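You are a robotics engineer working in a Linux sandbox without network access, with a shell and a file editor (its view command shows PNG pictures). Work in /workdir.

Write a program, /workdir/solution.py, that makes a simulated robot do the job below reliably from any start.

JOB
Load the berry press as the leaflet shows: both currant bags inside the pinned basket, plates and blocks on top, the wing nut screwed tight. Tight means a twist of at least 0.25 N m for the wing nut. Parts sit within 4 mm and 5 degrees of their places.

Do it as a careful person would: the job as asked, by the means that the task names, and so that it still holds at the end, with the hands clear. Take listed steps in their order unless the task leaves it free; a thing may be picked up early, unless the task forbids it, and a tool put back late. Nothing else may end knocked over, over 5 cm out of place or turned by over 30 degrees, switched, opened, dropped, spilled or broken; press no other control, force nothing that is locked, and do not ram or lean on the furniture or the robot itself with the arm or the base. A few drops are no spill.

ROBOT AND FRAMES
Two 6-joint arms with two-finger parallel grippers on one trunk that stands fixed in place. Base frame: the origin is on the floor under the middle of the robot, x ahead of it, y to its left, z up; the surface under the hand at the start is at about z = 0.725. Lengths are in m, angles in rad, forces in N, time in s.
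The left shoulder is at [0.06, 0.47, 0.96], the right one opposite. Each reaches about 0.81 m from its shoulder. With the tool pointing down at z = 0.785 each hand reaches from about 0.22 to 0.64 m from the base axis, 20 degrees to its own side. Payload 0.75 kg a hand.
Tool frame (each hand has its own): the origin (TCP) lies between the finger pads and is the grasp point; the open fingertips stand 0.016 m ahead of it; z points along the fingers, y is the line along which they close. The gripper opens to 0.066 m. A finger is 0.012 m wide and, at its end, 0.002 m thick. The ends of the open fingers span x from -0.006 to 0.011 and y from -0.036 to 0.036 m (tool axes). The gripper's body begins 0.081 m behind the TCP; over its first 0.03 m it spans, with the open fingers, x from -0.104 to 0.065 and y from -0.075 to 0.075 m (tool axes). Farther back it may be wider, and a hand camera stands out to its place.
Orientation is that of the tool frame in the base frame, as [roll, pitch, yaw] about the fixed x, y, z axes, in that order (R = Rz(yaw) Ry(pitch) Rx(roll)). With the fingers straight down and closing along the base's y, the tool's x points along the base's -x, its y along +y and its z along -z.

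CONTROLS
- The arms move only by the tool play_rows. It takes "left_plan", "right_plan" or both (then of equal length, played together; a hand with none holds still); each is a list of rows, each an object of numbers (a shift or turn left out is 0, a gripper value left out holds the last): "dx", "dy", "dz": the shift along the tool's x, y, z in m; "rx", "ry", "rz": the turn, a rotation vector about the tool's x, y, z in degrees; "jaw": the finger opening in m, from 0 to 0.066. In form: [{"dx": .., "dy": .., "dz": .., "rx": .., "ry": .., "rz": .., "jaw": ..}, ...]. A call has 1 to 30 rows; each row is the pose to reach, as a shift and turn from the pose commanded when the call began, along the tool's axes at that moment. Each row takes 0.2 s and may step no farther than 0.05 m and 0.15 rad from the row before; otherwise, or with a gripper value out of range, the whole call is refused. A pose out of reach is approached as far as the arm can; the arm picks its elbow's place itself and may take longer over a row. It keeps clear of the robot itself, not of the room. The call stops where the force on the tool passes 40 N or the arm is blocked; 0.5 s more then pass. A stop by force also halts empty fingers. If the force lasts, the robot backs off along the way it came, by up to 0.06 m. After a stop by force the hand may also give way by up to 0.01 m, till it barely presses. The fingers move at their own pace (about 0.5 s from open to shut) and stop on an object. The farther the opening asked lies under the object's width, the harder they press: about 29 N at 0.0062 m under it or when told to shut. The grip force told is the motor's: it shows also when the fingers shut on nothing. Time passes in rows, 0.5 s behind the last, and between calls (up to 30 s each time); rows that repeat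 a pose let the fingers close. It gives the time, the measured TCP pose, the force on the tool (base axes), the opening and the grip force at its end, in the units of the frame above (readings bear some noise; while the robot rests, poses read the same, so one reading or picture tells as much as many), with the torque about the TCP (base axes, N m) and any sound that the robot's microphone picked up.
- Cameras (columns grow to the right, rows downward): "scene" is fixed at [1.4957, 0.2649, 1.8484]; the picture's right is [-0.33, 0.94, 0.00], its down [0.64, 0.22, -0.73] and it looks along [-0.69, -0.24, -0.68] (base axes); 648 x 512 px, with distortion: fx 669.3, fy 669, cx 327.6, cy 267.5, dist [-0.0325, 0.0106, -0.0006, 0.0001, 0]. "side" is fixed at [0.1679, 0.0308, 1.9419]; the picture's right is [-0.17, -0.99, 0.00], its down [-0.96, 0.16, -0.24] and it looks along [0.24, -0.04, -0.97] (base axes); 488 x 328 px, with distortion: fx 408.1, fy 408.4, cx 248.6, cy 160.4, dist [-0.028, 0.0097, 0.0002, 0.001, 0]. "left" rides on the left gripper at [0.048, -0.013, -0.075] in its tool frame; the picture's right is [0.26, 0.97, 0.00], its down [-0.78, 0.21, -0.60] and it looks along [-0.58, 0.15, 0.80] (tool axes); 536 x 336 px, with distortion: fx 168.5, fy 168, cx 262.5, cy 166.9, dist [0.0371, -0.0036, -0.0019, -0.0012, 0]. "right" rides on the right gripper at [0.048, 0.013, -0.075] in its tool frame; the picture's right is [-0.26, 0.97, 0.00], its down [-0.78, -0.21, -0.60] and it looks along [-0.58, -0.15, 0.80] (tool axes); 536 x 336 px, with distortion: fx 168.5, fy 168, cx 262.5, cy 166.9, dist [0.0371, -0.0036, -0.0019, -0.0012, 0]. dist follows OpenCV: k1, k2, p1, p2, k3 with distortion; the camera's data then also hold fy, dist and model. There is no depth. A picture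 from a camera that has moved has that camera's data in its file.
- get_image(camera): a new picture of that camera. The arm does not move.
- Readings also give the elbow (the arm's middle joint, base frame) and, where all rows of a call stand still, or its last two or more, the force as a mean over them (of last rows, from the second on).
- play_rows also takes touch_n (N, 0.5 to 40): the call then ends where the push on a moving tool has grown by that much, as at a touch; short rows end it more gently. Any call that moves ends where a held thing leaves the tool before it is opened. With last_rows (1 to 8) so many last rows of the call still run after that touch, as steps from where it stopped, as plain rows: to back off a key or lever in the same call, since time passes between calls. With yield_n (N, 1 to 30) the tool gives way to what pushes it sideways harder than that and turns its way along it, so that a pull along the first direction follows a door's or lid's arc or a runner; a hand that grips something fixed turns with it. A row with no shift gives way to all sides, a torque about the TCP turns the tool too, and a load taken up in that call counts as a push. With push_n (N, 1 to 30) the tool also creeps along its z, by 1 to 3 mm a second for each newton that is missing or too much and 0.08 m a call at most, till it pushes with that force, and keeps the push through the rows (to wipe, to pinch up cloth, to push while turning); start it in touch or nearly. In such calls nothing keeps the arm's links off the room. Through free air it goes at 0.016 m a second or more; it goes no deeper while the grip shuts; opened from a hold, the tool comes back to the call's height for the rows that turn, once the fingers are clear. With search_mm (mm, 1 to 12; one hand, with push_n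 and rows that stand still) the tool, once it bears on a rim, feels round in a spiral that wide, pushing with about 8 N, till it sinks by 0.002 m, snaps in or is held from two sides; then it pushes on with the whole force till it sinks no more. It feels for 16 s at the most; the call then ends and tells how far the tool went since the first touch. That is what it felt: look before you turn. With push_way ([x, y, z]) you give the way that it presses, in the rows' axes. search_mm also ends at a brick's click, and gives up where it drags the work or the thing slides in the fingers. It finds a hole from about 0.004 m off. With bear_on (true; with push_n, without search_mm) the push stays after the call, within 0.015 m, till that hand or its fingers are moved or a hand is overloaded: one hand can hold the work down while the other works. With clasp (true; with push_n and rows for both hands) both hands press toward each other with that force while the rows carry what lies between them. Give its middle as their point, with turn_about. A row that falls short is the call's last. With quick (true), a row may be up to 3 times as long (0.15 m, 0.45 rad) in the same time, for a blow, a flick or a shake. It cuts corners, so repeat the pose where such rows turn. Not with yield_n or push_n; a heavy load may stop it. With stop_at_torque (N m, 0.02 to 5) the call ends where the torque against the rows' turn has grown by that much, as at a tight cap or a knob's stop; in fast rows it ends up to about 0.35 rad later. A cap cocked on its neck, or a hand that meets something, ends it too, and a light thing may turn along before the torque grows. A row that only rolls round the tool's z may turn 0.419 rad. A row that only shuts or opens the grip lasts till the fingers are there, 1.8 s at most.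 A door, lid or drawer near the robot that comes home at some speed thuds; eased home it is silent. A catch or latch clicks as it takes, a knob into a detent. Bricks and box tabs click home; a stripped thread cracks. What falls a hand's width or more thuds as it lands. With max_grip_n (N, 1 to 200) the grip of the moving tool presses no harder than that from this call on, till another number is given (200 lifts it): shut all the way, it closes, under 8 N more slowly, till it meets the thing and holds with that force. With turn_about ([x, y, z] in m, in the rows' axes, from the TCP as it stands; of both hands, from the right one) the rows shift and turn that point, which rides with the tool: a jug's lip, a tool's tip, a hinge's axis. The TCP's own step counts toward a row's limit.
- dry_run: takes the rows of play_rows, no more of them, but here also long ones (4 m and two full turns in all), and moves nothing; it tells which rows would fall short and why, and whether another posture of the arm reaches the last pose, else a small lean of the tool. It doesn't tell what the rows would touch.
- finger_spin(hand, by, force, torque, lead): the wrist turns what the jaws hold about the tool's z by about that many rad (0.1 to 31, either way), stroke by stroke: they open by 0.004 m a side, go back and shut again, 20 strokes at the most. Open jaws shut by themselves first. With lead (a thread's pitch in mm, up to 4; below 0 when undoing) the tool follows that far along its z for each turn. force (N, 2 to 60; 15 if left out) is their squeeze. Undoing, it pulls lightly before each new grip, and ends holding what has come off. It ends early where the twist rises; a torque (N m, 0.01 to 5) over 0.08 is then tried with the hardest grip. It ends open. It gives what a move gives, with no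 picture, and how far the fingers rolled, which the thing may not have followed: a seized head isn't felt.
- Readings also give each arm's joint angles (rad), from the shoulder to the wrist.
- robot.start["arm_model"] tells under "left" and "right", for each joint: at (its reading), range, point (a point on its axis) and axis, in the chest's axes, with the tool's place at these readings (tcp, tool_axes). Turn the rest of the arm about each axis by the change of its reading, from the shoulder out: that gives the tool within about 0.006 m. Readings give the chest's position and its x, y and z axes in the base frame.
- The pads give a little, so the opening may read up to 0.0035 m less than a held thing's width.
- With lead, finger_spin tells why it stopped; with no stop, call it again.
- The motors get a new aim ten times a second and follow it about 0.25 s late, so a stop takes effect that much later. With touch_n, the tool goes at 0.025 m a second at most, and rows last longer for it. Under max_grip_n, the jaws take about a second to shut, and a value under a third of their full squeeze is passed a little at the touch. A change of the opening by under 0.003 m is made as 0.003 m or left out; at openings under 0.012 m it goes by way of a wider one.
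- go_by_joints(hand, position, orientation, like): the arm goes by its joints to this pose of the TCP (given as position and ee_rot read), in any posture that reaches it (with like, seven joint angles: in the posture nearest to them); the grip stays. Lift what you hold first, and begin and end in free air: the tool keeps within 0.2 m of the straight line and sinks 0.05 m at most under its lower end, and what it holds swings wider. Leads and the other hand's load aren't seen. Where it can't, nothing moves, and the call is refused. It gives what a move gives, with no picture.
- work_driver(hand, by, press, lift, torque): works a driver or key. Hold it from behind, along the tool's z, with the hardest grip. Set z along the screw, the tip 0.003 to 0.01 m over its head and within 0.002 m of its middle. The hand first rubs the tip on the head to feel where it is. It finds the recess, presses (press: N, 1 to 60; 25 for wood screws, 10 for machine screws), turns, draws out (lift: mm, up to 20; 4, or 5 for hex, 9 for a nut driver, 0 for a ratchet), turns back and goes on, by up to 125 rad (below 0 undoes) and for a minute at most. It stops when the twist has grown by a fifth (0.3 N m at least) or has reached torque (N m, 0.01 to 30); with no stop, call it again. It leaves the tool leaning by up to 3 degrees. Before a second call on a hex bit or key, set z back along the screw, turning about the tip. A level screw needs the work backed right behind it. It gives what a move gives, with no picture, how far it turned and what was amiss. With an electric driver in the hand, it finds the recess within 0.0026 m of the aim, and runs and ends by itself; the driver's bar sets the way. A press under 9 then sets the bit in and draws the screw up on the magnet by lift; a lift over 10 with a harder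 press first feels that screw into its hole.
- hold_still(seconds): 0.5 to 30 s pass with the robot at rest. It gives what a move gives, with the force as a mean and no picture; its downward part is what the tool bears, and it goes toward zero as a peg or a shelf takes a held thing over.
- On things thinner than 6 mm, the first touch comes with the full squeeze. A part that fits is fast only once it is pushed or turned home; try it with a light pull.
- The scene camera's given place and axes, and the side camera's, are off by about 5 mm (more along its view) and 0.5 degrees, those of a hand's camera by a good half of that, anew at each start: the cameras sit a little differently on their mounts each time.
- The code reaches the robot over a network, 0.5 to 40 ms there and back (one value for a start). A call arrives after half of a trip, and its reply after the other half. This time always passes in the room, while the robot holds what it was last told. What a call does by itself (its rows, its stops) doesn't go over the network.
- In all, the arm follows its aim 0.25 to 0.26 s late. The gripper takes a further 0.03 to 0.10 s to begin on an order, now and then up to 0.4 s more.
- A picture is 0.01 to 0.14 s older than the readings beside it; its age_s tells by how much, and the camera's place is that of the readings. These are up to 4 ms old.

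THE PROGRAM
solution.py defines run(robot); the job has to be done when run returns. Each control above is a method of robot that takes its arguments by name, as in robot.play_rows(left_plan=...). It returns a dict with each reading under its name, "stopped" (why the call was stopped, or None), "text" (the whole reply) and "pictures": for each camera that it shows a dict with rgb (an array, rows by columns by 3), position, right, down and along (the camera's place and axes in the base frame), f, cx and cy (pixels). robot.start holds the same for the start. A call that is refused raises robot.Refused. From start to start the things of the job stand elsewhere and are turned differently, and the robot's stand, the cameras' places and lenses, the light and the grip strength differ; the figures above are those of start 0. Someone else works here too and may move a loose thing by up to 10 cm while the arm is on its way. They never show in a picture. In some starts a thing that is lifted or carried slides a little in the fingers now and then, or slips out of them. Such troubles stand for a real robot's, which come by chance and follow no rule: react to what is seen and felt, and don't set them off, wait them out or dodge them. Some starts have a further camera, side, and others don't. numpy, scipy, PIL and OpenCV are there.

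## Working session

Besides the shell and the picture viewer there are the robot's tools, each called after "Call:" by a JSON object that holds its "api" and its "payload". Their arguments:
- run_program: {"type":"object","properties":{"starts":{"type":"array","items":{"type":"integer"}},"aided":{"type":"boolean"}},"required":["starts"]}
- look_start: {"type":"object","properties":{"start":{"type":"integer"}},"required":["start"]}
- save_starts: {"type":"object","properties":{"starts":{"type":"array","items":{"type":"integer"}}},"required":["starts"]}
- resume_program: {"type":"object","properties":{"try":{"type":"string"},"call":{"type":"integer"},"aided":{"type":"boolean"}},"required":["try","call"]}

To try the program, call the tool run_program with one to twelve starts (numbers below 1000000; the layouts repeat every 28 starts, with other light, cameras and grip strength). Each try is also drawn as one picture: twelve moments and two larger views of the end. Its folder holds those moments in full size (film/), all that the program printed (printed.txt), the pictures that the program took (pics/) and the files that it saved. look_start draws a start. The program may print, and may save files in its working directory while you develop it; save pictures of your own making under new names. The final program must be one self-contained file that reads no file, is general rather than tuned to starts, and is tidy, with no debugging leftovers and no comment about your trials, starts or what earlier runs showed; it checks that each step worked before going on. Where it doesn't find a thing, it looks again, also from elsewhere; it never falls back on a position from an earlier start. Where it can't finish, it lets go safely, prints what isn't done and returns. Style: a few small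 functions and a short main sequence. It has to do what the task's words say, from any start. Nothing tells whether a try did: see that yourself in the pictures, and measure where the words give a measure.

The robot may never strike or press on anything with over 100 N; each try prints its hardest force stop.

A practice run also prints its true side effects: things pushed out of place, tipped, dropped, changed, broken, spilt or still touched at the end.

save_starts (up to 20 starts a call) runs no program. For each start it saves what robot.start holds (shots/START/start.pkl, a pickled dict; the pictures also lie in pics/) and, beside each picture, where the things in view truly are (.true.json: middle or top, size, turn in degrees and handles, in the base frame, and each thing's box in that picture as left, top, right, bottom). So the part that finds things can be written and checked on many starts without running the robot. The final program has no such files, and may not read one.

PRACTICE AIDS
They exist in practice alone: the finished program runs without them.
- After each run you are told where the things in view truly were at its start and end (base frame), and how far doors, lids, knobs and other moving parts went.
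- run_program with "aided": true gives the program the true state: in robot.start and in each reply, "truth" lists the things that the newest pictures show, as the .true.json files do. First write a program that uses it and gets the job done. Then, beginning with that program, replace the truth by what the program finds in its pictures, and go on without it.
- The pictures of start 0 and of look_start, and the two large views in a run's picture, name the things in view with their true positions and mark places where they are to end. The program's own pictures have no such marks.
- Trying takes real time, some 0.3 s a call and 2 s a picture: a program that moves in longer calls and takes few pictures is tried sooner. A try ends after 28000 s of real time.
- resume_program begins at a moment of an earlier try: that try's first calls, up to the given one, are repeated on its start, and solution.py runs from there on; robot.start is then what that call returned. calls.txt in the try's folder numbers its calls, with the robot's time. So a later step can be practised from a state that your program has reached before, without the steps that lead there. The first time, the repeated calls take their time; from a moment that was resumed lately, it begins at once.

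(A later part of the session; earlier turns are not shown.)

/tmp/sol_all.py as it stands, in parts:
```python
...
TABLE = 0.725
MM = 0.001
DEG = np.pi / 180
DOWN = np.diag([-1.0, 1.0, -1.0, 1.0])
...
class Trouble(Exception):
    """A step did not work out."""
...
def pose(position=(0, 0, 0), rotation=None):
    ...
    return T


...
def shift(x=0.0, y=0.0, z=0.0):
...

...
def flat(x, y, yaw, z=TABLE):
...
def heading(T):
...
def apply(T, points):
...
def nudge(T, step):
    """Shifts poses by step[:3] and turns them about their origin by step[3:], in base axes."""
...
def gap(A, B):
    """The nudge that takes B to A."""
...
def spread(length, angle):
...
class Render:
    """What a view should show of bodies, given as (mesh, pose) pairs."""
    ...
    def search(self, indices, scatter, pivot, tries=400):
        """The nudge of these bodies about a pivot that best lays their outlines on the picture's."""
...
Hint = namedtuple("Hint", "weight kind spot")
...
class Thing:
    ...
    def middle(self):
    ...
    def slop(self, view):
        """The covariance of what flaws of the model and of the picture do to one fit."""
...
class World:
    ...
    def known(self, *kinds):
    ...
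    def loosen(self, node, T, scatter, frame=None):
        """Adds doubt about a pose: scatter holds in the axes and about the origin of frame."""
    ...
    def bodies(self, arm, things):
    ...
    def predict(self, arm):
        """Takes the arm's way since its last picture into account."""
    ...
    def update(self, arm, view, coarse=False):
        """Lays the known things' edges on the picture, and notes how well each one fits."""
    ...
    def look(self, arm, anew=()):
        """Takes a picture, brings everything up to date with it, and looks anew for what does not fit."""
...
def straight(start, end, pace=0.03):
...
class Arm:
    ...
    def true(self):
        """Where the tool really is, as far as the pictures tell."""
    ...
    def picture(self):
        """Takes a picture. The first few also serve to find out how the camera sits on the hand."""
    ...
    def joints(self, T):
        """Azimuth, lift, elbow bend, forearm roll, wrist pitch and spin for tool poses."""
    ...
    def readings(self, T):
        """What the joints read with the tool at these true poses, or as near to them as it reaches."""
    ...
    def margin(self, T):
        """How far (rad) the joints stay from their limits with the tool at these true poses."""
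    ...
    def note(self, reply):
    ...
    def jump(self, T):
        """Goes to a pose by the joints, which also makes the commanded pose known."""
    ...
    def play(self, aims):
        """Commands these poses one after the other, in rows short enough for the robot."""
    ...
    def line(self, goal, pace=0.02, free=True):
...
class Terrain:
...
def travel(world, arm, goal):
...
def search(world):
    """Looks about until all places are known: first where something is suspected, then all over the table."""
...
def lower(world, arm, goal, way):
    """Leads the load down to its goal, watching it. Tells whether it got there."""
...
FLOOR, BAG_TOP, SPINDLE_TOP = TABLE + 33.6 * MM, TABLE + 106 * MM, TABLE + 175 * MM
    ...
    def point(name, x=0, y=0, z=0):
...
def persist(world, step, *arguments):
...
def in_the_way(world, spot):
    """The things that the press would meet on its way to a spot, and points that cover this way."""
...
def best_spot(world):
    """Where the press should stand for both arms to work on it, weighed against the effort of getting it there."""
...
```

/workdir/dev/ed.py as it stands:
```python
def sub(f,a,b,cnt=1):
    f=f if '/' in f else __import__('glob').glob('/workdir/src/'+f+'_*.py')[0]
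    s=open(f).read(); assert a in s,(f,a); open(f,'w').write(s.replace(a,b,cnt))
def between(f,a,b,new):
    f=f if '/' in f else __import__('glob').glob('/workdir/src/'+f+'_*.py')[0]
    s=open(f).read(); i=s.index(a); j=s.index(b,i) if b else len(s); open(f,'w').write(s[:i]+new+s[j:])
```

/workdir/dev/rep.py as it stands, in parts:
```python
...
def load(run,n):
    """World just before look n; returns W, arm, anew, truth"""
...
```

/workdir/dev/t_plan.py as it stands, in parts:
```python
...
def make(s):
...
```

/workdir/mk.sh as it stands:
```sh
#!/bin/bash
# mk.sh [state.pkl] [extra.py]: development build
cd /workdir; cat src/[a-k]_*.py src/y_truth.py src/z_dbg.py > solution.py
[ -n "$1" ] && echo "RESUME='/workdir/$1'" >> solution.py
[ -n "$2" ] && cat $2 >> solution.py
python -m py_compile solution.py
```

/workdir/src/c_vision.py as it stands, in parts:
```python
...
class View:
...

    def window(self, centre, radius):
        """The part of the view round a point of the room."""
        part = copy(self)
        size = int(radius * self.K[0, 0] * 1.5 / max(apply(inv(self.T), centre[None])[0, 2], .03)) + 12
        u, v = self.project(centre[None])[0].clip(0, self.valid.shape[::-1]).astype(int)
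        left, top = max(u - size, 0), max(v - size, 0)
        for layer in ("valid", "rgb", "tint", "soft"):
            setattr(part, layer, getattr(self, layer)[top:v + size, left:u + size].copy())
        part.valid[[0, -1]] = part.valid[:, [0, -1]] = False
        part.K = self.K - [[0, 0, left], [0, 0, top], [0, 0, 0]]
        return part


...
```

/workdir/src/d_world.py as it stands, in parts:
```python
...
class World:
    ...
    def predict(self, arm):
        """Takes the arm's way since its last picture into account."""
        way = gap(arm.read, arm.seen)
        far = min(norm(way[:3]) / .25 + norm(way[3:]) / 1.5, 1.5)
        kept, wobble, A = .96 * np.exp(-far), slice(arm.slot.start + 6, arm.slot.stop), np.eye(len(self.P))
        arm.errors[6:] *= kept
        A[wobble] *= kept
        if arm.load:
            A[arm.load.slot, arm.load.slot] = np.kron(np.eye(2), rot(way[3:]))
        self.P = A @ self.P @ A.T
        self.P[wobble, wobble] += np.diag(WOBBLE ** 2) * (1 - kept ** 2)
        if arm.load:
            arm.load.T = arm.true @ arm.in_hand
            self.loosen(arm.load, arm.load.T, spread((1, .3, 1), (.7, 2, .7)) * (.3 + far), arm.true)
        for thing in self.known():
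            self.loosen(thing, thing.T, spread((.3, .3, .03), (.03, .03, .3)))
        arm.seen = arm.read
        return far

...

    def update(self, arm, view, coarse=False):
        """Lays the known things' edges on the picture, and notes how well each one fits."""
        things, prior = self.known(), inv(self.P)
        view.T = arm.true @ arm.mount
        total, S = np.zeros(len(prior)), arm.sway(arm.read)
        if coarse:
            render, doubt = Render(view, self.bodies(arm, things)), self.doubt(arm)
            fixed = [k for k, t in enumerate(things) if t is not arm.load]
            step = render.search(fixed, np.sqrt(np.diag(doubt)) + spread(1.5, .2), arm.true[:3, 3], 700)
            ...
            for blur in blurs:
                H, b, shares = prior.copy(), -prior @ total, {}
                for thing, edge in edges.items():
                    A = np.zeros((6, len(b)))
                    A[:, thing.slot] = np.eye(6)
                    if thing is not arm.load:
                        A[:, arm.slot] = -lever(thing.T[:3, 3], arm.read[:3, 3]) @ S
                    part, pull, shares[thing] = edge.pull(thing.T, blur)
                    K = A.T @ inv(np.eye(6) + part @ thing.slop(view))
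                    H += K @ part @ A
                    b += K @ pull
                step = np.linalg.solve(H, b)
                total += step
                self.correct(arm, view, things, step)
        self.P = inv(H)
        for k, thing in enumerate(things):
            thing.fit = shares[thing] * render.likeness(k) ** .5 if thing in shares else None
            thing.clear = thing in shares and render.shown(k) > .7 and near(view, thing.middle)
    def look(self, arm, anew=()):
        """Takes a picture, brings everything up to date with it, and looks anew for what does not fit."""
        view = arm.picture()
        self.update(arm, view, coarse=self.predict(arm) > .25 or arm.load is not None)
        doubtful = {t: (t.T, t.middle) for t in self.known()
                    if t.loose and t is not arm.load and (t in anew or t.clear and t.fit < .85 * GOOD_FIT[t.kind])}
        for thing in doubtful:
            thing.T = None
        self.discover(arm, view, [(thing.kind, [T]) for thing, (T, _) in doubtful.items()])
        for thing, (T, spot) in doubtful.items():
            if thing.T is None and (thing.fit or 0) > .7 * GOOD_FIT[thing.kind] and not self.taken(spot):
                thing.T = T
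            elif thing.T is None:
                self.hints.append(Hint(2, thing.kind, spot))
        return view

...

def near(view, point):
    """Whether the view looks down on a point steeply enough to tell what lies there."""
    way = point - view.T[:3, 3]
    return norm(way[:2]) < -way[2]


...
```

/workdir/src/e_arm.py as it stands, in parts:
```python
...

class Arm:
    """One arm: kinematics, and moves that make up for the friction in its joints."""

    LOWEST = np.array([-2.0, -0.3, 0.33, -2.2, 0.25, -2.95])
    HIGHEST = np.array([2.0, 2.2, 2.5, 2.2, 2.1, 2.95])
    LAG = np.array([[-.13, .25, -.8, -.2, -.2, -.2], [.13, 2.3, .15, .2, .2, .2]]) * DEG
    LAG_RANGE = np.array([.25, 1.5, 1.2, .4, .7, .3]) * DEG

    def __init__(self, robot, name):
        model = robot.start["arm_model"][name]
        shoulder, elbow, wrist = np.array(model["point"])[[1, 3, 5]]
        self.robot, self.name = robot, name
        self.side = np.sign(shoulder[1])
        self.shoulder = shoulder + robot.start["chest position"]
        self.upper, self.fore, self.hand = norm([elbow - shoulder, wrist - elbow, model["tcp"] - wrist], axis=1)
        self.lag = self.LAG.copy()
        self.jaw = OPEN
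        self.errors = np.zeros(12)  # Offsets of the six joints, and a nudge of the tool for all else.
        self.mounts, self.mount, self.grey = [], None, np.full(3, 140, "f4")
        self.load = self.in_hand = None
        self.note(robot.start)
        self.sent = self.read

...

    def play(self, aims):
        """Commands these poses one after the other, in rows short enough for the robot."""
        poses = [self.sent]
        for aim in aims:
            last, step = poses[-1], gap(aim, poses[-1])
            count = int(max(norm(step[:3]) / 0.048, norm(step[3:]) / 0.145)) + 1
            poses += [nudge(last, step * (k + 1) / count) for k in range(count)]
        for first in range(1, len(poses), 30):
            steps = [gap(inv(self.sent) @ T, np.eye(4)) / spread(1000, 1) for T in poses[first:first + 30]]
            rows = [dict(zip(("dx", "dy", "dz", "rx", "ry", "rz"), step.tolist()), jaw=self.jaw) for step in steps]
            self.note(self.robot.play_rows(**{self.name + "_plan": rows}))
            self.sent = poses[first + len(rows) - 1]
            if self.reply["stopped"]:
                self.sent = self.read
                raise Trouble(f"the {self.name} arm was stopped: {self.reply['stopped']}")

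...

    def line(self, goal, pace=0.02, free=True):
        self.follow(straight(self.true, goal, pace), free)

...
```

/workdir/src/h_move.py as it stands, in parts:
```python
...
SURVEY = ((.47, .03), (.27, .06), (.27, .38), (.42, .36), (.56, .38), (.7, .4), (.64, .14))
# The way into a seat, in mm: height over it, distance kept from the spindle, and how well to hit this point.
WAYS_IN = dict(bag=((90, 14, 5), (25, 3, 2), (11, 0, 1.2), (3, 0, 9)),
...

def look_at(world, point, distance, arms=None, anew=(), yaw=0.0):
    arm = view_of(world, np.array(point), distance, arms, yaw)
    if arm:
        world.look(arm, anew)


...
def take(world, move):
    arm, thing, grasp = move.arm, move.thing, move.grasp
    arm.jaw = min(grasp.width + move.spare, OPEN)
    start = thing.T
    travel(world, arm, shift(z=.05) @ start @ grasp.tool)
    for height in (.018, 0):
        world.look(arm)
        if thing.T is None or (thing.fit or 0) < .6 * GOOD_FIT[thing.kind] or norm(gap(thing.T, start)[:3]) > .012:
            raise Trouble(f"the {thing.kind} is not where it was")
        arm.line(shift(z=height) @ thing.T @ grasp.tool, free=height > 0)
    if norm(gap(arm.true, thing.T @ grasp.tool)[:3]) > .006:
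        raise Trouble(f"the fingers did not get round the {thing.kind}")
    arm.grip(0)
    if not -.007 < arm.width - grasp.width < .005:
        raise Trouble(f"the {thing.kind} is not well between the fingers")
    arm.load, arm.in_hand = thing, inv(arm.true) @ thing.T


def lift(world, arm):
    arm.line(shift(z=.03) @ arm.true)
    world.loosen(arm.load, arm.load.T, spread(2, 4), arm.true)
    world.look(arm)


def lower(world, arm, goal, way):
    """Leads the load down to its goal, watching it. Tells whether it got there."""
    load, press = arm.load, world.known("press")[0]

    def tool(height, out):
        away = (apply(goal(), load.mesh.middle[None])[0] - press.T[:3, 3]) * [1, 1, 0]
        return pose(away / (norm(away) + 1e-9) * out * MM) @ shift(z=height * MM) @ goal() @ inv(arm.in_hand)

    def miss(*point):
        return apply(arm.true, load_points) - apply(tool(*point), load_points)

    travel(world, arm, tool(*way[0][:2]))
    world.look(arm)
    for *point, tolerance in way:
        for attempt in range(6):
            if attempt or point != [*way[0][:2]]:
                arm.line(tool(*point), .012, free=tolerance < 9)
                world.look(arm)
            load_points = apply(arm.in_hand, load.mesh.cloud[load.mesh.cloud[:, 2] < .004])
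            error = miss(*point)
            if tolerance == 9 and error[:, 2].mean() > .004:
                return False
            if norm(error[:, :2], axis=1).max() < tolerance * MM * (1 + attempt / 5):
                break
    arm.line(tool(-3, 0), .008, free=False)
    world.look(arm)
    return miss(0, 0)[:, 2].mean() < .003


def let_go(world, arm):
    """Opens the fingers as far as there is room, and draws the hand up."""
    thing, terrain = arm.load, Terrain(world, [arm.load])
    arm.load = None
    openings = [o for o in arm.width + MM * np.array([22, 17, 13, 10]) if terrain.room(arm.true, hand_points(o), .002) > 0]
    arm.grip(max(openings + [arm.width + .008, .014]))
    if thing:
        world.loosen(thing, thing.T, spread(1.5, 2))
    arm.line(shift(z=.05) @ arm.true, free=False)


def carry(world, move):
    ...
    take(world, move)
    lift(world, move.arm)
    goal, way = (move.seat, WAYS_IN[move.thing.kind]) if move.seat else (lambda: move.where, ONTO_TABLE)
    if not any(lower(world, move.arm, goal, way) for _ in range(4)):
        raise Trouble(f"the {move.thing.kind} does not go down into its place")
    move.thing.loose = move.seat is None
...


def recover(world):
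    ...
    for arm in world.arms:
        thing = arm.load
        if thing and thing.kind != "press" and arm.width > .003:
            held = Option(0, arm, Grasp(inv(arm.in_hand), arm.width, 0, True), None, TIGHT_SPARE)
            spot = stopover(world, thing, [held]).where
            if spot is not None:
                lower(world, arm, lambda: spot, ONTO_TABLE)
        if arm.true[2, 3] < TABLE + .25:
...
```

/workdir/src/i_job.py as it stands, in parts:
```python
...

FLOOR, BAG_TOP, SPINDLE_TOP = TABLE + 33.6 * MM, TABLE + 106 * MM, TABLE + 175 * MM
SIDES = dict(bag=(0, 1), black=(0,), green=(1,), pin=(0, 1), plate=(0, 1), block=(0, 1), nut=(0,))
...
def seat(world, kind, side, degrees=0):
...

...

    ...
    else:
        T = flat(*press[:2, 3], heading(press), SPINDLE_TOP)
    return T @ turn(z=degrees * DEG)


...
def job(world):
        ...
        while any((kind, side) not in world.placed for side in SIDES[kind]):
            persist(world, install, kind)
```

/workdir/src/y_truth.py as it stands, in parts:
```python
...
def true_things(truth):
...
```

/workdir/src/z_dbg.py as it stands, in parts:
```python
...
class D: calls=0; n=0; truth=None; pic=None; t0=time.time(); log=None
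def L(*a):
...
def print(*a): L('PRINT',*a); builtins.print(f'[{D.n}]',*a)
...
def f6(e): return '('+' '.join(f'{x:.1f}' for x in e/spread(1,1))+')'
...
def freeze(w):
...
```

```bash
cd /workdir; cat > /tmp/t.py <<'E'
from rep import *
for run,rng in (('016_start21',list(range(54,64))+list(range(69,73))+list(range(92,97))),('017_start21',list(range(124,133))+list(range(286,293))+list(range(321,331)))):
  last=None
  for n in rng:
    W,a,anew,TT=load(run,n); q=a.joints(a.read)/DEG; lag=a.joints(a.sent)/DEG-q
    if last is not None: print(n,a.load and a.load.kind,'q',q[1:3].round(),'dq',(q-last)[:5].round(1),'lag',lag[:5].round(2),'model',(a.lag[:,1:3].T/DEG).round(1).tolist())
    last=q
E
./py /tmp/t.py
```

```text
55 black q [31. 26.] dq [ 18.7 -25.7 -68.6 -13.2   4.9] lag [-0.02  1.46 -1.28 -0.13  0.45] model [[0.3, 1.6], [-0.8, -0.6]]
56 black q [31. 32.] dq [-0.6 -0.1  5.2  0.7 -4.7] lag [-0.08  2.56 -0.25 -0.27 -0.18] model [[0.3, 2.1], [-0.8, -0.4]]
57 black q [31. 32.] dq [-0.   0.2  0.3 -0.1 -0.2] lag [-0.12  2.73 -0.68 -0.05 -0.09] model [[0.3, 2.4], [-0.8, -0.5]]
58 black q [31. 31.] dq [-0.1  0.1 -0.6  0.2  0.7] lag [-0.08  2.72 -1.05 -0.26  0.11] model [[0.3, 2.6], [-0.9, -0.5]]
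59 black q [31. 31.] dq [-0.  -0.  -0.7  0.1 -0.1] lag [-0.15  2.9  -0.56 -0.33 -0.23] model [[0.3, 2.7], [-0.7, -0.5]]
60 black q [31. 34.] dq [-0.   0.   3.  -0.1 -3.1] lag [-0.18  2.92 -0.19 -0.18 -0.36] model [[0.3, 2.7], [-0.7, -0.5]]
61 black q [31. 37.] dq [-0.  -0.4  3.5 -0.2 -3.8] lag [-0.19  0.4  -0.78  0.02  0.13] model [[0.3, 2.7], [-0.7, -0.5]]
62 black q [30. 39.] dq [-0.1 -1.   2.1  0.1 -3.1] lag [-0.12  0.61 -0.42 -0.04 -0.04] model [[0.3, 2.7], [-0.7, -0.5]]
63 black q [29. 40.] dq [ 0.  -0.9  0.7 -0.2 -1.5] lag [-0.13  0.8   0.28 -0.17 -0.55] model [[0.5, 2.7], [-0.7, -0.1]]
69 green q [48. 76.] dq [16.7 19.6 36.3  4.9  6.1] lag [-0.04  3.12 -0.27 -0.16  0.09] model [[0.2, 2.8], [-0.5, -0.2]]
70 green q [29. 19.] dq [-28.8 -19.4 -57.   -0.2  29.6] lag [-0.08  0.96 -0.34 -0.05 -0.39] model [[0.6, 2.8], [-0.4, -0.2]]
71 green q [30. 26.] dq [ 0.6  1.1  6.8 -0.4 -6.8] lag [ 0.16  3.41  1.02 -0.1  -0.8 ] model [[0.6, 3.1], [-0.4, 0.4]]
72 green q [30. 26.] dq [ 0.  -0.1  0.1  0.   0.1] lag [ 0.18  3.82  1.64 -0.11 -1.32] model [[0.6, 3.5], [-0.4, 1.0]]
92 pin q [17. 41.] dq [ 30.  -12.8  15.1 -29.5  -3.9] lag [ 0.08  3.22  0.65 -0.3  -0.02] model [[0.3, 3.0], [-0.6, 0.3]]
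93 pin q [54. 84.] dq [ -6.7  36.7  42.9 -32.5 -37.1] lag [-0.07  0.33 -0.31  0.11  0.  ] model [[0.3, 3.0], [-0.6, -0.0]]
94 pin q [54. 83.] dq [ 0.1 -0.3 -0.8  0.3  0.3] lag [ 0.25  0.28 -0.72 -0.61  0.43] model [[0.3, 3.0], [-0.7, -0.0]]
95 pin q [52. 84.] dq [ 0.3 -1.8  0.6 -2.6 -0.3] lag [ 0.08  0.37  0.27 -0.78 -0.24] model [[0.3, 3.0], [-0.7, 0.1]]
96 pin q [52. 84.] dq [-0.  -0.1  0.1 -0.1  0. ] lag [-0.17  0.51  0.2  -0.7  -0.26] model [[0.3, 3.0], [-0.7, 0.2]]
125 None q [48. 95.] dq [ 0.  -4.4  0.3  1.7 -4.1] lag [ 0.16  0.12 -0.17  0.   -0.17] model [[0.2, 1.3], [-0.4, -0.1]]
126 plate q [49. 95.] dq [ 0.1  0.3 -0.3 -0.9  1.4] lag [ 0.12  2.38 -0.5   0.06  0.18] model [[0.2, 1.8], [-0.5, -0.1]]
127 plate q [38. 45.] dq [ 14.1 -10.2 -50.1  -8.2  26.2] lag [ 0.18  0.48  0.35  0.09 -0.41] model [[0.4, 1.8], [-0.5, 0.1]]
128 plate q [39. 52.] dq [ 1.1  0.1  6.6 -0.4 -5.9] lag [ 0.16  3.05  0.32  0.15 -0.76] model [[0.4, 2.4], [-0.5, 0.2]]
129 plate q [39. 52.] dq [ 0.1  0.9  0.6 -0.1 -1.1] lag [ 0.09  2.9   0.07  0.24 -0.22] model [[0.4, 2.7], [-0.5, 0.1]]
130 plate q [40. 54.] dq [ 0.1  0.5  1.8  0.2 -1.9] lag [ 0.18  2.72 -0.14  0.39  0.02] model [[0.4, 2.7], [-0.5, 0.0]]
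131 plate q [40. 54.] dq [ 0.   0.1 -0.2  0.3  0.4] lag [ 0.16  2.62 -0.57  0.3  -0.03] model [[0.4, 2.7], [-0.5, 0.0]]
132 plate q [40. 53.] dq [ 0.1 -0.  -0.2 -0.2 -0.3] lag [ 0.27  2.65 -0.33 -0.22 -0.23] model [[0.4, 2.7], [-0.5, 0.0]]
286 None q [ 55. 101.] dq [-42.3  14.5  47.8  16.5 -19.7] lag [-0.09  0.35  0.18  0.1  -0.02] model [[0.3, 2.8], [-0.8, 0.0]]
287 None q [ 50. 101.] dq [ 0.1 -4.8  0.   2.5 -4.5] lag [ 0.16  0.34  0.45 -0.1  -0.31] model [[0.3, 2.8], [-0.8, 0.2]]
288 block q [ 52. 102.] dq [ 0.2  2.5  1.1 -0.2  0.9] lag [-0.04  2.14 -0.19 -0.48  0.61] model [[0.3, 2.5], [-0.8, 0.0]]
289 block q [41. 50.] dq [ 58.4 -11.8 -52.5 -47.8  28. ] lag [ 0.05  0.33  0.2  -0.42 -0.51] model [[0.3, 2.5], [-0.8, 0.1]]
290 block q [41. 55.] dq [-0.4  0.5  5.5 -1.4 -4.7] lag [-0.13  2.86 -0.11 -0.1  -0.03] model [[0.3, 2.7], [-0.8, 0.0]]
291 block q [41. 56.] dq [-0.2  0.1  0.8  0.1 -1. ] lag [-0.15  2.77  0.05 -0.2  -0.17] model [[0.3, 2.7], [-0.8, 0.0]]
292 block q [41. 57.] dq [-0.   0.2  0.5 -0.5 -0.1] lag [-0.1   2.61 -0.46 -0.15  0.64] model [[0.3, 2.7], [-0.8, 0.0]]
321 None q [44. 79.] dq [-73.4   2.7  22.7   5.6  -3.1] lag [ 0.27  0.52 -0.06 -0.45 -0.04] model [[0.5, 1.7], [-0.7, -0.1]]
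322 None q [40. 80.] dq [ 0.1 -3.6  0.2 -0.8 -3.6] lag [ 0.13  0.3  -0.12 -0.38  0.02] model [[0.4, 1.7], [-0.7, -0.1]]
323 nut q [40. 79.] dq [-0.1 -0.2 -0.6  1.1  2.2] lag [ 0.06  3.22 -0.08 -0.33 -0.26] model [[0.4, 2.4], [-0.4, -0.1]]
324 nut q [38. 40.] dq [-47.6  -2.3 -38.9  24.7   7.6] lag [-0.05  0.98 -0.58  0.15 -0.06] model [[0.7, 2.4], [-0.4, -0.3]]
325 nut q [38. 38.] dq [-0.1  0.  -1.6 -0.4  1.1] lag [ 0.01  2.76  0.3  -0.   -0.91] model [[0.7, 2.6], [-0.0, -0.3]]
326 nut q [38. 39.] dq [ 0.2  0.2  0.6  0.5 -0.8] lag [ 0.09  2.86  0.   -0.12 -0.4 ] model [[0.7, 2.7], [-0.0, -0.2]]
327 nut q [38. 39.] dq [-0.1 -0.1 -0.2 -0.4  0.2] lag [-0.01  3.06  0.29 -0.06 -0.61] model [[0.7, 2.9], [-0.0, 0.1]]
328 nut q [38. 43.] dq [ 0.   0.1  4.1  0.2 -4.1] lag [-0.03  3.01 -0.67  0.05  0.12] model [[0.7, 3.0], [-0.0, -0.3]]
329 nut q [38. 43.] dq [ 0.   0.  -0.2  0.   0.1] lag [-0.04  3.05 -0.59  0.05  0.05] model [[0.7, 3.0], [-0.3, -0.3]]
330 nut q [38. 42.] dq [-0.   0.  -0.6 -0.   0.5] lag [-0.04  3.03 -0.33  0.09 -0.15] model [[0.7, 3.0], [-0.3, -0.3]]
```

```bash
cd /workdir; cat > dev/t_lag.py <<'E'
from rep import *
R=[]
for run in sys.argv[1:]:
  last={}
  for f in sorted(glob.glob(f'runs/{run}/dbg/*.pkl')):
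    W,a,anew,TT=load(run,int(f[-7:-4])); q=a.joints(a.read); lag=(a.joints(a.sent)-q)/DEG
    if a.name in last: R.append((a.side,a.load.kind if a.load else '',q,(q-last[a.name])/DEG,lag,norm((a.read[:3,3]-a.shoulder)[:2]),a.read[2,3]))
    last[a.name]=q
im=np.full((900,1500,3),255,'u1')
col={'':(0,0,0),'bag':(255,0,255),'black':(0,160,0),'green':(0,160,0),'pin':(0,0,0),'plate':(0,128,255),'block':(0,0,0),'nut':(255,0,0),'press':(0,0,255)}
for j,(row,lo,hi) in {1:(0,-.5,4),2:(1,-2,2),4:(2,-1.5,1.5)}.items():
  for c,side in enumerate((1,-1)):
    for v in np.arange(lo,hi,.5): y=int(row*300+300-(v-lo)/(hi-lo)*300); cv2.line(im,(c*750,y),(c*750+740,y),(220,220,220)); cv2.putText(im,f'{v}',(c*750,y),0,.4,(0,0,0))
    for s,k,q,dq,lag,r,z in R:
      if s!=side or abs(dq[j])<.3 or np.abs(dq).max()>12: continue
      x=int(c*750+(r-.15)/.5*750); y=int(row*300+300-(lag[j]-lo)/(hi-lo)*300)
      cv2.drawMarker(im,(x,y),col[k],cv2.MARKER_TRIANGLE_UP if dq[j]>0 else cv2.MARKER_TILTED_CROSS,7)
cv2.imwrite('v/a.png',im)
E
./py dev/t_lag.py 016_start21 017_start21
```

```text
(no output)
```

View /workdir/v/a.png

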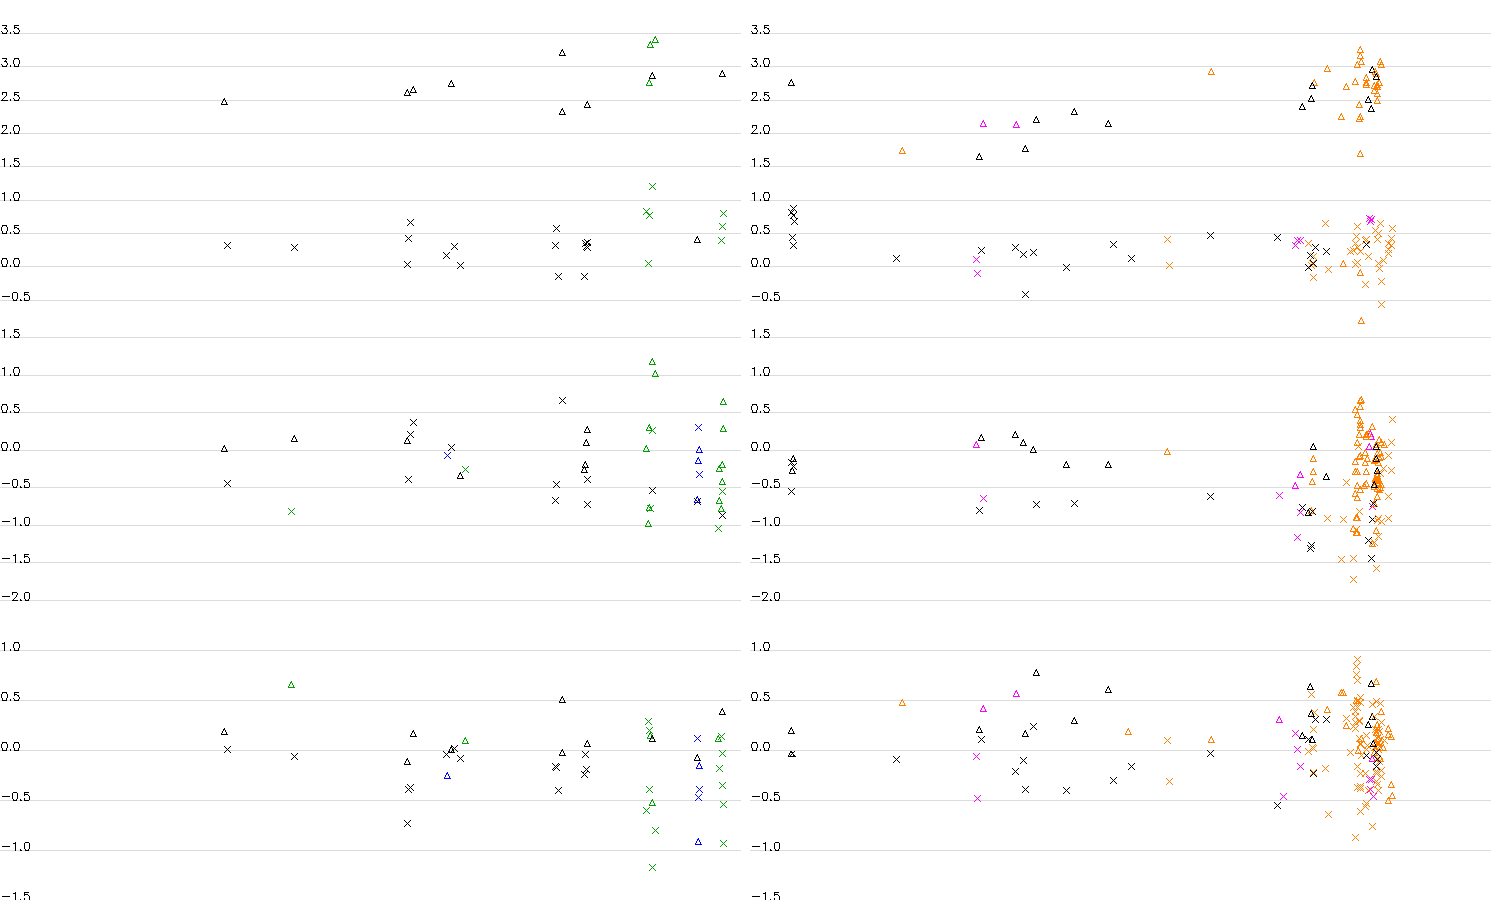

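```bash
cd /workdir; cat > /tmp/t.py <<'E'
from rep import *
from t_plan import make
for s in range(28):
    W=make(s); W=W[0] if isinstance(W,tuple) else W
    p=W.things[0].T[:2,3]; b=best_spot(W)
    print(s,p.round(3).tolist(),[round(float(norm(p-a.shoulder[:2])),3) for a in W.arms],'->',b.round(3).tolist() if norm(b-p)>.02 else '',[round(float(norm(b-a.shoulder[:2])),3) for a in W.arms] if norm(b-p)>.02 else '',[t.kind for t in in_the_way(W,b)[0]] if norm(b-p)>.02 else '')
E
cat dev/t_plan.py | head -30; ./py /tmp/t.py
```

```text
from lib import *
class Fake: pass
rb=Fake(); rb.start=pickle.load(open('runs/014_start0/survey.pkl','rb'))[1]
def make(s):
    W=World(rb,[Arm(rb,h) for h in('left','right')])
    for k,T in layout(s): [t for t in W.missing() if t.kind==k][0].T=T
    pts=np.concatenate([apply(t.T,t.mesh.cloud) for t in W.known() if t.kind!='leaflet'])[:,:2]; W.extent=pts.min(0),pts.max(0)
    return W
def say(o): 
    t=o.where@o.grasp.tool
    return f"{o.arm.name[0]}{o.cost:.1f}{'r' if o.grasp.rough else ''}"
if __name__=='__main__':
  for s in range(28):
    W=make(s); out=[]
    for t in W.known(*GRASPS):
        o=options(W,t,[t.T],True)
        if not o or o[0].cost>1.2: out.append(f"{t.kind}:{say(o[0]) if o else 'NONE'}@{t.middle[:2]}")
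    if out: print(s,*out)
0 [0.56, -0.1] [0.758, 0.622] -> [0.427, -0.02] [0.612, 0.581] ['green', 'bag']
1 [0.443, -0.085] [0.674, 0.543] -> [0.39, -0.04] [0.607, 0.542] []
2 [0.564, -0.107] [0.767, 0.621] -> [0.37, -0.06] [0.614, 0.514] ['block']
3 [0.46, -0.05] [0.656, 0.58] -> [0.39, 0.0] [0.574, 0.574] []
4 [0.552, -0.11] [0.76, 0.61] -> [0.39, 0.0] [0.574, 0.574] ['green']
5 [0.46, -0.1] [0.696, 0.545] -> [0.39, -0.06] [0.624, 0.526] ['block']
6 [0.459, -0.111] [0.705, 0.536] -> [0.37, -0.06] [0.614, 0.514] []
7 [0.46, -0.019] [0.631, 0.603] -> [0.39, 0.0] [0.574, 0.574] []
8 [0.525, -0.039] [0.69, 0.634] -> [0.43, -0.02] [0.614, 0.583] []
9 [0.539, -0.049] [0.707, 0.638] -> [0.43, -0.02] [0.614, 0.583] ['block']
10 [0.539, 0.018] [0.659, 0.684] -> [0.39, 0.0] [0.574, 0.574] []
11 [0.539, -0.014] [0.681, 0.661] -> [0.39, 0.0] [0.574, 0.574] ['block']
12 [0.497, -0.038] [0.67, 0.615] -> [0.39, -0.02] [0.591, 0.558] []
13 [0.457, -0.031] [0.64, 0.592] -> [0.39, 0.0] [0.574, 0.574] []
14 [0.572, 0.017] [0.683, 0.706] -> [0.395, 0.0] [0.577, 0.577] ['block']
15 [0.578, -0.078] [0.754, 0.65] -> [0.459, -0.06] [0.663, 0.572] []
16 [0.573, 0.034] [0.674, 0.719] -> [0.39, 0.0] [0.574, 0.574] ['block']
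17 [0.41, -0.1] [0.669, 0.509] -> [0.37, -0.04] [0.597, 0.53] []
18 [0.497, -0.093] [0.713, 0.578] -> [0.43, -0.02] [0.614, 0.583] []
19 [0.567, 0.008] [0.686, 0.697] -> [0.39, 0.0] [0.574, 0.574] ['bag', 'block']
20 [0.505, -0.007] [0.653, 0.643] -> [0.39, 0.0] [0.574, 0.574] []
21 [0.406, -0.037] [0.614, 0.555] ->   
22 [0.443, -0.092] [0.68, 0.539] -> [0.37, -0.04] [0.597, 0.53] []
23 [0.48, -0.009] [0.637, 0.624] -> [0.39, 0.02] [0.558, 0.591] []
24 [0.493, 0.034] [0.615, 0.665] -> [0.39, 0.0] [0.574, 0.574] []
25 [0.434, 0.011] [0.592, 0.609] -> [0.39, 0.0] [0.574, 0.574] []
26 [0.499, -0.058] [0.687, 0.602] -> [0.39, 0.0] [0.574, 0.574] []
27 [0.415, -0.131] [0.698, 0.491] -> [0.39, 0.0] [0.574, 0.574] ['black', 'green']
```

```bash
cd /workdir; cat > /tmp/e.py <<'E'
from ed import *
# --- arm
sub('e','''[.13, 2.3, .15, .2, .2, .2]]) * DEG
    LAG_RANGE = np.array([.25, 1.5, 1.2, .4, .7, .3]) * DEG''','''[.13, 2.65, .05, .2, .2, .2]]) * DEG
    LAG_RANGE = np.array([.15, .6, .6, .2, .3, .2]) * DEG''')
sub('e','self.load = self.in_hand = None','self.load = self.in_hand = self.imprint = None')
between('e','    def play(self, aims):','    def line(','''    def play(self, aims, **guard):
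        """Commands these poses one after the other, in rows short enough for the robot."""
        poses = [self.sent]
        for aim in aims:
            last, step = poses[-1], gap(aim, poses[-1])
            count = int(max(norm(step[:3]) / 0.048, norm(step[3:]) / 0.145)) + 1
            poses += [nudge(last, step * (k + 1) / count) for k in range(count)]
        for first in range(1, len(poses), 30):
            steps = [gap(inv(self.sent) @ T, np.eye(4)) / spread(1000, 1) for T in poses[first:first + 30]]
            rows = [dict(zip(("dx", "dy", "dz", "rx", "ry", "rz"), step.tolist()), jaw=self.jaw) for step in steps]
            self.note(self.robot.play_rows(**{self.name + "_plan": rows}, **guard))
            self.sent = poses[first + len(rows) - 1]
            if self.reply["stopped"] or norm(gap(self.sent, self.read)[:3]) > .08:
                reason = self.reply["stopped"] or "it fell short"
                self.jump(self.read)
                raise Trouble(f"the {self.name} arm was stopped: {reason}")

    def follow(self, path, free=True, **guard):
        """Leads the tool through poses. Each joint is commanded ahead by its lag for the way that it moves.

        The shoulder's lag grows with the reach. In free air, what is left of the error corrects the lags.
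        """
        at, aim, way, aims = self.joints(self.read), self.joints(self.sent), np.full(6, -1), []
        for q, T in zip(self.readings(np.array(path)), path):
            moves, lag = np.abs(q - at) > 0.05 * DEG, self.lag.copy()
            lag[:, 1] *= .4 + 1.2 * norm((T[:3, 3] - self.shoulder)[:2])
            way = np.where(moves, q > at, way)
            aim = np.where(moves, q + lag[way, range(6)], aim)
            at = np.where(moves, q, at)
            aims.append(self.tool(aim))
        self.play(aims + aims[-1:], **guard)
        if free:
            moved = np.flatnonzero(way >= 0)
            self.lag[way[moved], moved] += 0.3 * (at - self.joints(self.read))[moved]
            self.lag = self.lag.clip(self.LAG - self.LAG_RANGE, self.LAG + self.LAG_RANGE)

''')
sub('e','''class Arm:''','''def wiggle(T, reach):
    """Poses that spiral out from T, sideways and in heading, and back again."""
    t = np.linspace(0, 1, 28)[1:]
    size, a = reach * np.minimum(1, 4 * np.minimum(t, 1 - t)), 6 * np.pi * t
    return [nudge(T, step) for step in np.c_[np.cos(a), np.sin(a), 0 * a, 0 * a, 0 * a, .6 * np.sin(a * 2 / 3)]
            * size[:, None] * spread(1, 1)] if reach else []


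class Arm:''')
# --- vision
sub('c','''    def window(self''','''    def relief(self):
        """Where the picture has edges, whatever their colour and contrast."""
        slope = norm([cv2.Sobel(self.tint, -1, *way) for way in ((1, 0), (0, 1))], axis=(0, 3))
        slope = (slope / (slope + .3)).astype("f4")
        return slope - cv2.GaussianBlur(slope, (0, 0), 2.5)

    def window(self''')
# --- world
sub('d','''            self.loosen(arm.load, arm.load.T, spread((1, .3, 1), (.7, 2, .7)) * (.3 + far), arm.true)
''','')
sub('d','def update(self, arm, view, coarse=False):','def update(self, arm, view, coarse=False, slid=False):')
sub('d','''            if arm.load:
                turns = np.sqrt(np.diag(self.P)[arm.load.slot][3:].max()) / DEG
                step = render.search([things.index(arm.load)], spread(1 + turns / 2, 1 + turns), arm.true[:3, 3])
''','''            if slid:
                step = render.search([things.index(arm.load)], spread(2.5, 4), arm.true[:3, 3])
''')
sub('d','''                    K = A.T @ inv(np.eye(6) + part @ thing.slop(view))
''','''                    K = A.T @ inv(np.eye(6) + part @ thing.slop(view)) * (slid or thing is not arm.load)
''')
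sub('d','''        view = arm.picture()
        self.update(arm, view, coarse=self.predict(arm) > .25 or arm.load is not None)
''','''        view, far, load = arm.picture(), self.predict(arm), arm.load
        slid = load is not None and (load.kind == "pin" or arm.imprint is None or shifted(view, arm.imprint))
        if slid:
            self.loosen(load, load.T, spread((2, 1, 2), (2, 4, 2)) * (.3 + min(far, .7) if load.kind == "pin" else 1), arm.true)
        self.update(arm, view, far > .25 or slid, slid)
        if slid:
            render = Render(view, self.bodies(arm, [load]))
            mask = cv2.dilate((render.body[render.face] == 0).astype("u1"), np.ones((5, 5)))
            arm.imprint = view.relief() * mask * render.free
''')
sub('d','''def near(view''','''def shifted(view, imprint):
    """Whether the edges of an earlier picture fit better somewhere else than where they were."""
    match = cv2.matchTemplate(np.pad(view.relief(), 30), imprint, cv2.TM_CCORR)
    return match[30, 30] < .85 * match.max()


def near(view''')
# --- moves
between('h','# The way into a seat','def look_at','''# The way into a seat, in mm. First points in the air: the height over the seat, the distance kept from the
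# spindle, and how well to hit the point. Then heights at which the part may catch.
WAYS_IN = dict(bag=(((90, 14, 6), (28, 3, 3), (13, 0, 1.5)), (-2,)),
               black=(((108, 3, 5), (82, 0, 1.5)), (62, 40, 18, -3)),
               green=(((110, 5, 4), (82, 0, 1.5)), (62, 40, 18, 5, -3)),
               pin=(((62, 0, 3), (46, 0, 1.2)), (33, 18, -3)),
               plate=(((62, 12, 5), (43, 2, 3), (33, 0, 1.2)), (21, 9, -4)),
               block=(((38, 10, 5), (21, 1, 3), (11, 0, 1.2)), (-3,)),
               nut=(((28, 0, 3), (12, 0, 1)), (-3,)))
ONTO_TABLE = (((30, 0, 9), (10, 0, 6)), (-2,))


''')
sub('h','''    arm.load, arm.in_hand = thing, inv(arm.true) @ thing.T


def lift(world, arm):
    arm.line(shift(z=.03) @ arm.true)
    world.loosen(arm.load, arm.load.T, spread(2, 4), arm.true)
    world.look(arm)
''','''    arm.load, arm.in_hand, arm.imprint = thing, inv(arm.true) @ thing.T, None
''')
between('h','def lower(','def let_go','''def lower(world, arm, goal, way):
    """Leads the load down to its goal, watching it, and wiggles it where it catches. Tells whether it got there."""
    mesh, press = arm.load.mesh, world.known("press")[0]
    foot, (over, inside) = mesh.cloud[mesh.cloud[:, 2] < .004], way

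    def tool(height, out=0):
        away = (apply(goal(), mesh.middle[None])[0] - press.T[:3, 3]) * [1, 1, 0]
        return pose(away / (norm(away) + 1e-9) * out * MM) @ shift(z=height * MM) @ goal() @ inv(arm.in_hand)

    def miss(*point):
        return (apply(arm.true @ arm.in_hand, foot) - apply(tool(*point) @ arm.in_hand, foot)) / MM

    travel(world, arm, tool(*over[0][:2]))
    world.look(arm)
    for *point, tolerance in over:
        for attempt in range(5):
            if norm(miss(*point) * [1, 1, .3], axis=1).max() < tolerance * (1 + attempt / 4):
                break
            arm.line(tool(*point), .012)
            world.look(arm)
    for height in inside:
        for reach in (0, 1.5, 2.5, 3.5):
            arm.follow(straight(arm.true, tool(height), .01) + wiggle(tool(height), reach), free=False)
            world.look(arm)
            if miss(max(height, -.5))[:, 2].mean() < 3.5:
                break
        else:
            return False
    return True


''')
sub('h','''    lift(world, move.arm)
''','''    move.arm.line(shift(z=.03) @ move.arm.true)
    world.look(move.arm)
''')
sub('h','for _ in range(4)):','for _ in range(2)):')
sub('h','''        thing = arm.load
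        if thing and thing.kind != "press" and arm.width > .003:
''','''        thing = arm.load
        if thing and arm.width < .002:
            world.hints.append(Hint(2, thing.kind, np.r_[thing.middle[:2], TABLE]))
            thing.T = arm.load = None
        elif thing:
''')
sub('i','SPINDLE_TOP = TABLE + 33.6 * MM, TABLE + 106 * MM, TABLE + 175 * MM','THREAD = TABLE + 33.6 * MM, TABLE + 106 * MM, TABLE + 168.4 * MM')
sub('i','heading(press), SPINDLE_TOP)','heading(press), THREAD)')
sub('i','''            persist(world, install, kind)
''','''            persist(world, install, kind)
    tighten(world)
''')
E
./py /tmp/e.py; cat > /tmp/x.py <<'E'
def tighten(W):
    pickle.dump(freeze(W),open(f'state_{D.calls}.pkl','wb'))
    nut=W.known('nut')[0]; press=W.things[0]; arm=min(W.arms,key=lambda a:norm((nut.T[:3,3]-a.shoulder)[:2]))
    def tr(): return [(t['centre'],t['yaw'],t['tilt']) for k,T,t in true_things(D.truth) if k in('nut','press')],[t['centre'][2] for k,T,t in true_things(D.truth) if k in('block','plate')]
    def fork(yaw,h=0):
        return flat(*nut.T[:2,3],yaw,nut.T[2,3]+.031+h)@DOWN@shift(x=-.0034)
    def tq(): return arm.reply[arm.name+'_ft_torque'][2]
    for stroke in range(10):
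        arm.jaw=.05
        yaws=[heading(nut.T)+a*DEG for a in (-35,-15,5,25,145,165,185,205)]
        yaw=min([y for y in yaws if arm.margin(fork(y))>.0],key=lambda y:arm.joints(fork(y))[5])
        travel(W,arm,fork(yaw,.035)); W.look(arm); arm.line(fork(yaw)); W.look(arm)
        L('stroke',stroke,arm.joints(arm.read),tr(),f6(gap(nut.T,press.T)))
        step=30; done=False
        while arm.joints(arm.read)[5]<2.85-step*DEG:
            n=max(1,int(step/6)); path=[fork(yaw-a*DEG) for a in np.linspace(0,step,n+1)[1:]]; yaw-=step*DEG
            try: arm.follow(path,False,**(dict(stop_at_torque=.25) if step>5 else {}))
            except Trouble as e: L('TROUBLE',e,arm.reply['text'][:300]); step=2; yaw=heading(arm.true@DOWN)
            lag=(arm.joints(arm.sent)-arm.joints(arm.read))[5]/DEG
            L('yaw %.0f'%(heading(arm.true@DOWN)/DEG),'lag %.1f'%lag,arm.reply[arm.name+'_ft_torque'],arm.reply[arm.name+'_wrist_force'],'z %.1f'%((arm.true[2,3]-TABLE)*1e3))
            if abs(tq())>.15 and step>5: step=5
            if step<=5: W.robot.get_image(camera=arm.name); L(tr())
            if abs(tq())>.75: done=True; break
        nut.T=flat(*nut.T[:2,3],heading(arm.true@DOWN)-60*DEG,nut.T[2,3]); W.loosen(nut,nut.T,spread((0,0,2),(0,0,10)))
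        arm.follow([fork(heading(arm.true@DOWN)+a*DEG) for a in (3,6,9)],False); W.look(arm); L(tr(),'nut-fork %.0f'%((heading(nut.T)-heading(arm.true@DOWN))/DEG%180))
        arm.line(shift(z=.04)@arm.true); W.look(arm); L(tr(),f6(gap(nut.T,np.eye(4))))
        if done: break
E
./mk.sh "" /tmp/x.py
```

```text
(no output)
```

Call:
{"api": "run_program", "payload": {"starts": [49,10], "aided": true}}

```text
start 49: the program ran to its end; ended at 1261 s after 653 calls; force stops 0; side effects: none; picture: runs/020_start49/film.png
truly, at the start (base frame, m): berry press middle [0.397, -0.037, 0.812], turned -88.0 degrees; black-banded basket half middle [0.25, 0.188, 0.775], turned 82.0 degrees; green-banded basket half middle [0.436, 0.196, 0.775], turned -9.0 degrees; currant bag middle [0.548, -0.389, 0.761], turned -88.0 degrees; pressing plate middle [0.377, -0.217, 0.742], turned -52.0 degrees; pressing block middle [0.251, -0.197, 0.737], turned 145.0 degrees; locking pin middle [0.359, 0.119, 0.733], turned -90.0 degrees; currant bag middle [0.353, -0.343, 0.761], turned -159.0 degrees; pressing plate middle [0.29, -0.47, 0.742], turned 75.0 degrees; pressing block middle [0.444, -0.367, 0.737], turned -180.0 degrees; locking pin middle [0.317, 0.316, 0.754], turned -155.0 degrees; wing nut middle [0.493, 0.332, 0.745], turned -118.0 degrees; leaflet middle [0.679, -0.08, 0.858], turned -80.0 degrees; pin holder middle [0.278, 0.356, 0.742], turned -23.0 degrees
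truly, at the end (base frame, m): berry press middle [0.397, -0.036, 0.812], turned -88.0 degrees; black-banded basket half middle [0.435, -0.033, 0.809], turned -87.0 degrees; green-banded basket half middle [0.378, -0.037, 0.809], turned 93.0 degrees; currant bag middle [0.441, -0.033, 0.795], turned -86.0 degrees; pressing plate middle [0.438, -0.031, 0.848], turned -86.0 degrees; pressing block middle [0.409, -0.055, 0.871], turned -84.0 degrees; locking pin middle [0.411, -0.112, 0.848], turned 86.0 degrees; currant bag middle [0.375, -0.038, 0.795], turned 93.0 degrees; pressing plate middle [0.374, -0.038, 0.848], turned 94.0 degrees; pressing block middle [0.404, -0.014, 0.871], turned 96.0 degrees; locking pin middle [0.402, 0.041, 0.848], turned -100.0 degrees; wing nut middle [0.407, -0.036, 0.902], turned 113.0 degrees; pin holder middle [0.278, 0.356, 0.742], turned -23.0 degrees
[19] Trying again: the bag is not where it was
[161] Trying again: the block does not go down into its place

start 10: the program ran to its end; ended at 1441 s after 715 calls; force stops 0; side effects: none; picture: runs/020_start10/film.png
truly, at the start (base frame, m): berry press middle [0.538, 0.027, 0.812], turned -171.0 degrees; black-banded basket half middle [0.336, 0.199, 0.775], turned -94.0 degrees; green-banded basket half middle [0.488, 0.223, 0.775], turned -7.0 degrees; currant bag middle [0.615, -0.177, 0.761], turned 78.0 degrees; pressing plate middle [0.633, -0.368, 0.742], turned -119.0 degrees; pressing block middle [0.349, -0.153, 0.737], turned 136.0 degrees; locking pin middle [0.572, 0.401, 0.733], turned 159.0 degrees; currant bag middle [0.508, -0.235, 0.761], turned -81.0 degrees; pressing plate middle [0.489, -0.419, 0.742], turned 69.0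 degrees; pressing block middle [0.382, -0.263, 0.737], turned -1.0 degrees; locking pin middle [0.514, 0.346, 0.733], turned 10.0 degrees; wing nut middle [0.67, 0.264, 0.745], turned 7.0 degrees; pin holder middle [0.44, 0.335, 0.742], turned 0.0 degrees
truly, at the end (base frame, m): berry press middle [0.392, 0.02, 0.812], turned -159.0 degrees; black-banded basket half middle [0.407, -0.015, 0.809], turned -158.0 degrees; green-banded basket half middle [0.385, 0.038, 0.809], turned 22.0 degrees; currant bag middle [0.383, 0.04, 0.795], turned 22.0 degrees; pressing plate middle [0.41, -0.017, 0.848], turned -157.0 degrees; pressing block middle [0.417, 0.023, 0.871], turned -157.0 degrees; locking pin middle [0.468, 0.041, 0.848], turned -16.0 degrees; currant bag middle [0.409, -0.019, 0.795], turned -158.0 degrees; pressing plate middle [0.385, 0.043, 0.848], turned 21.0 degrees; pressing block middle [0.379, 0.003, 0.871], turned -156.0 degrees; locking pin middle [0.325, -0.017, 0.848], turned 8.0 degrees; wing nut middle [0.395, 0.011, 0.902], turned -147.0 degrees; pin holder middle [0.44, 0.335, 0.742], turned 0.0 degrees
[29] Trying again: the bag is not where it was
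[82] Trying again: the green does not go down into its place
[109] Trying again: the green does not go down into its place
```

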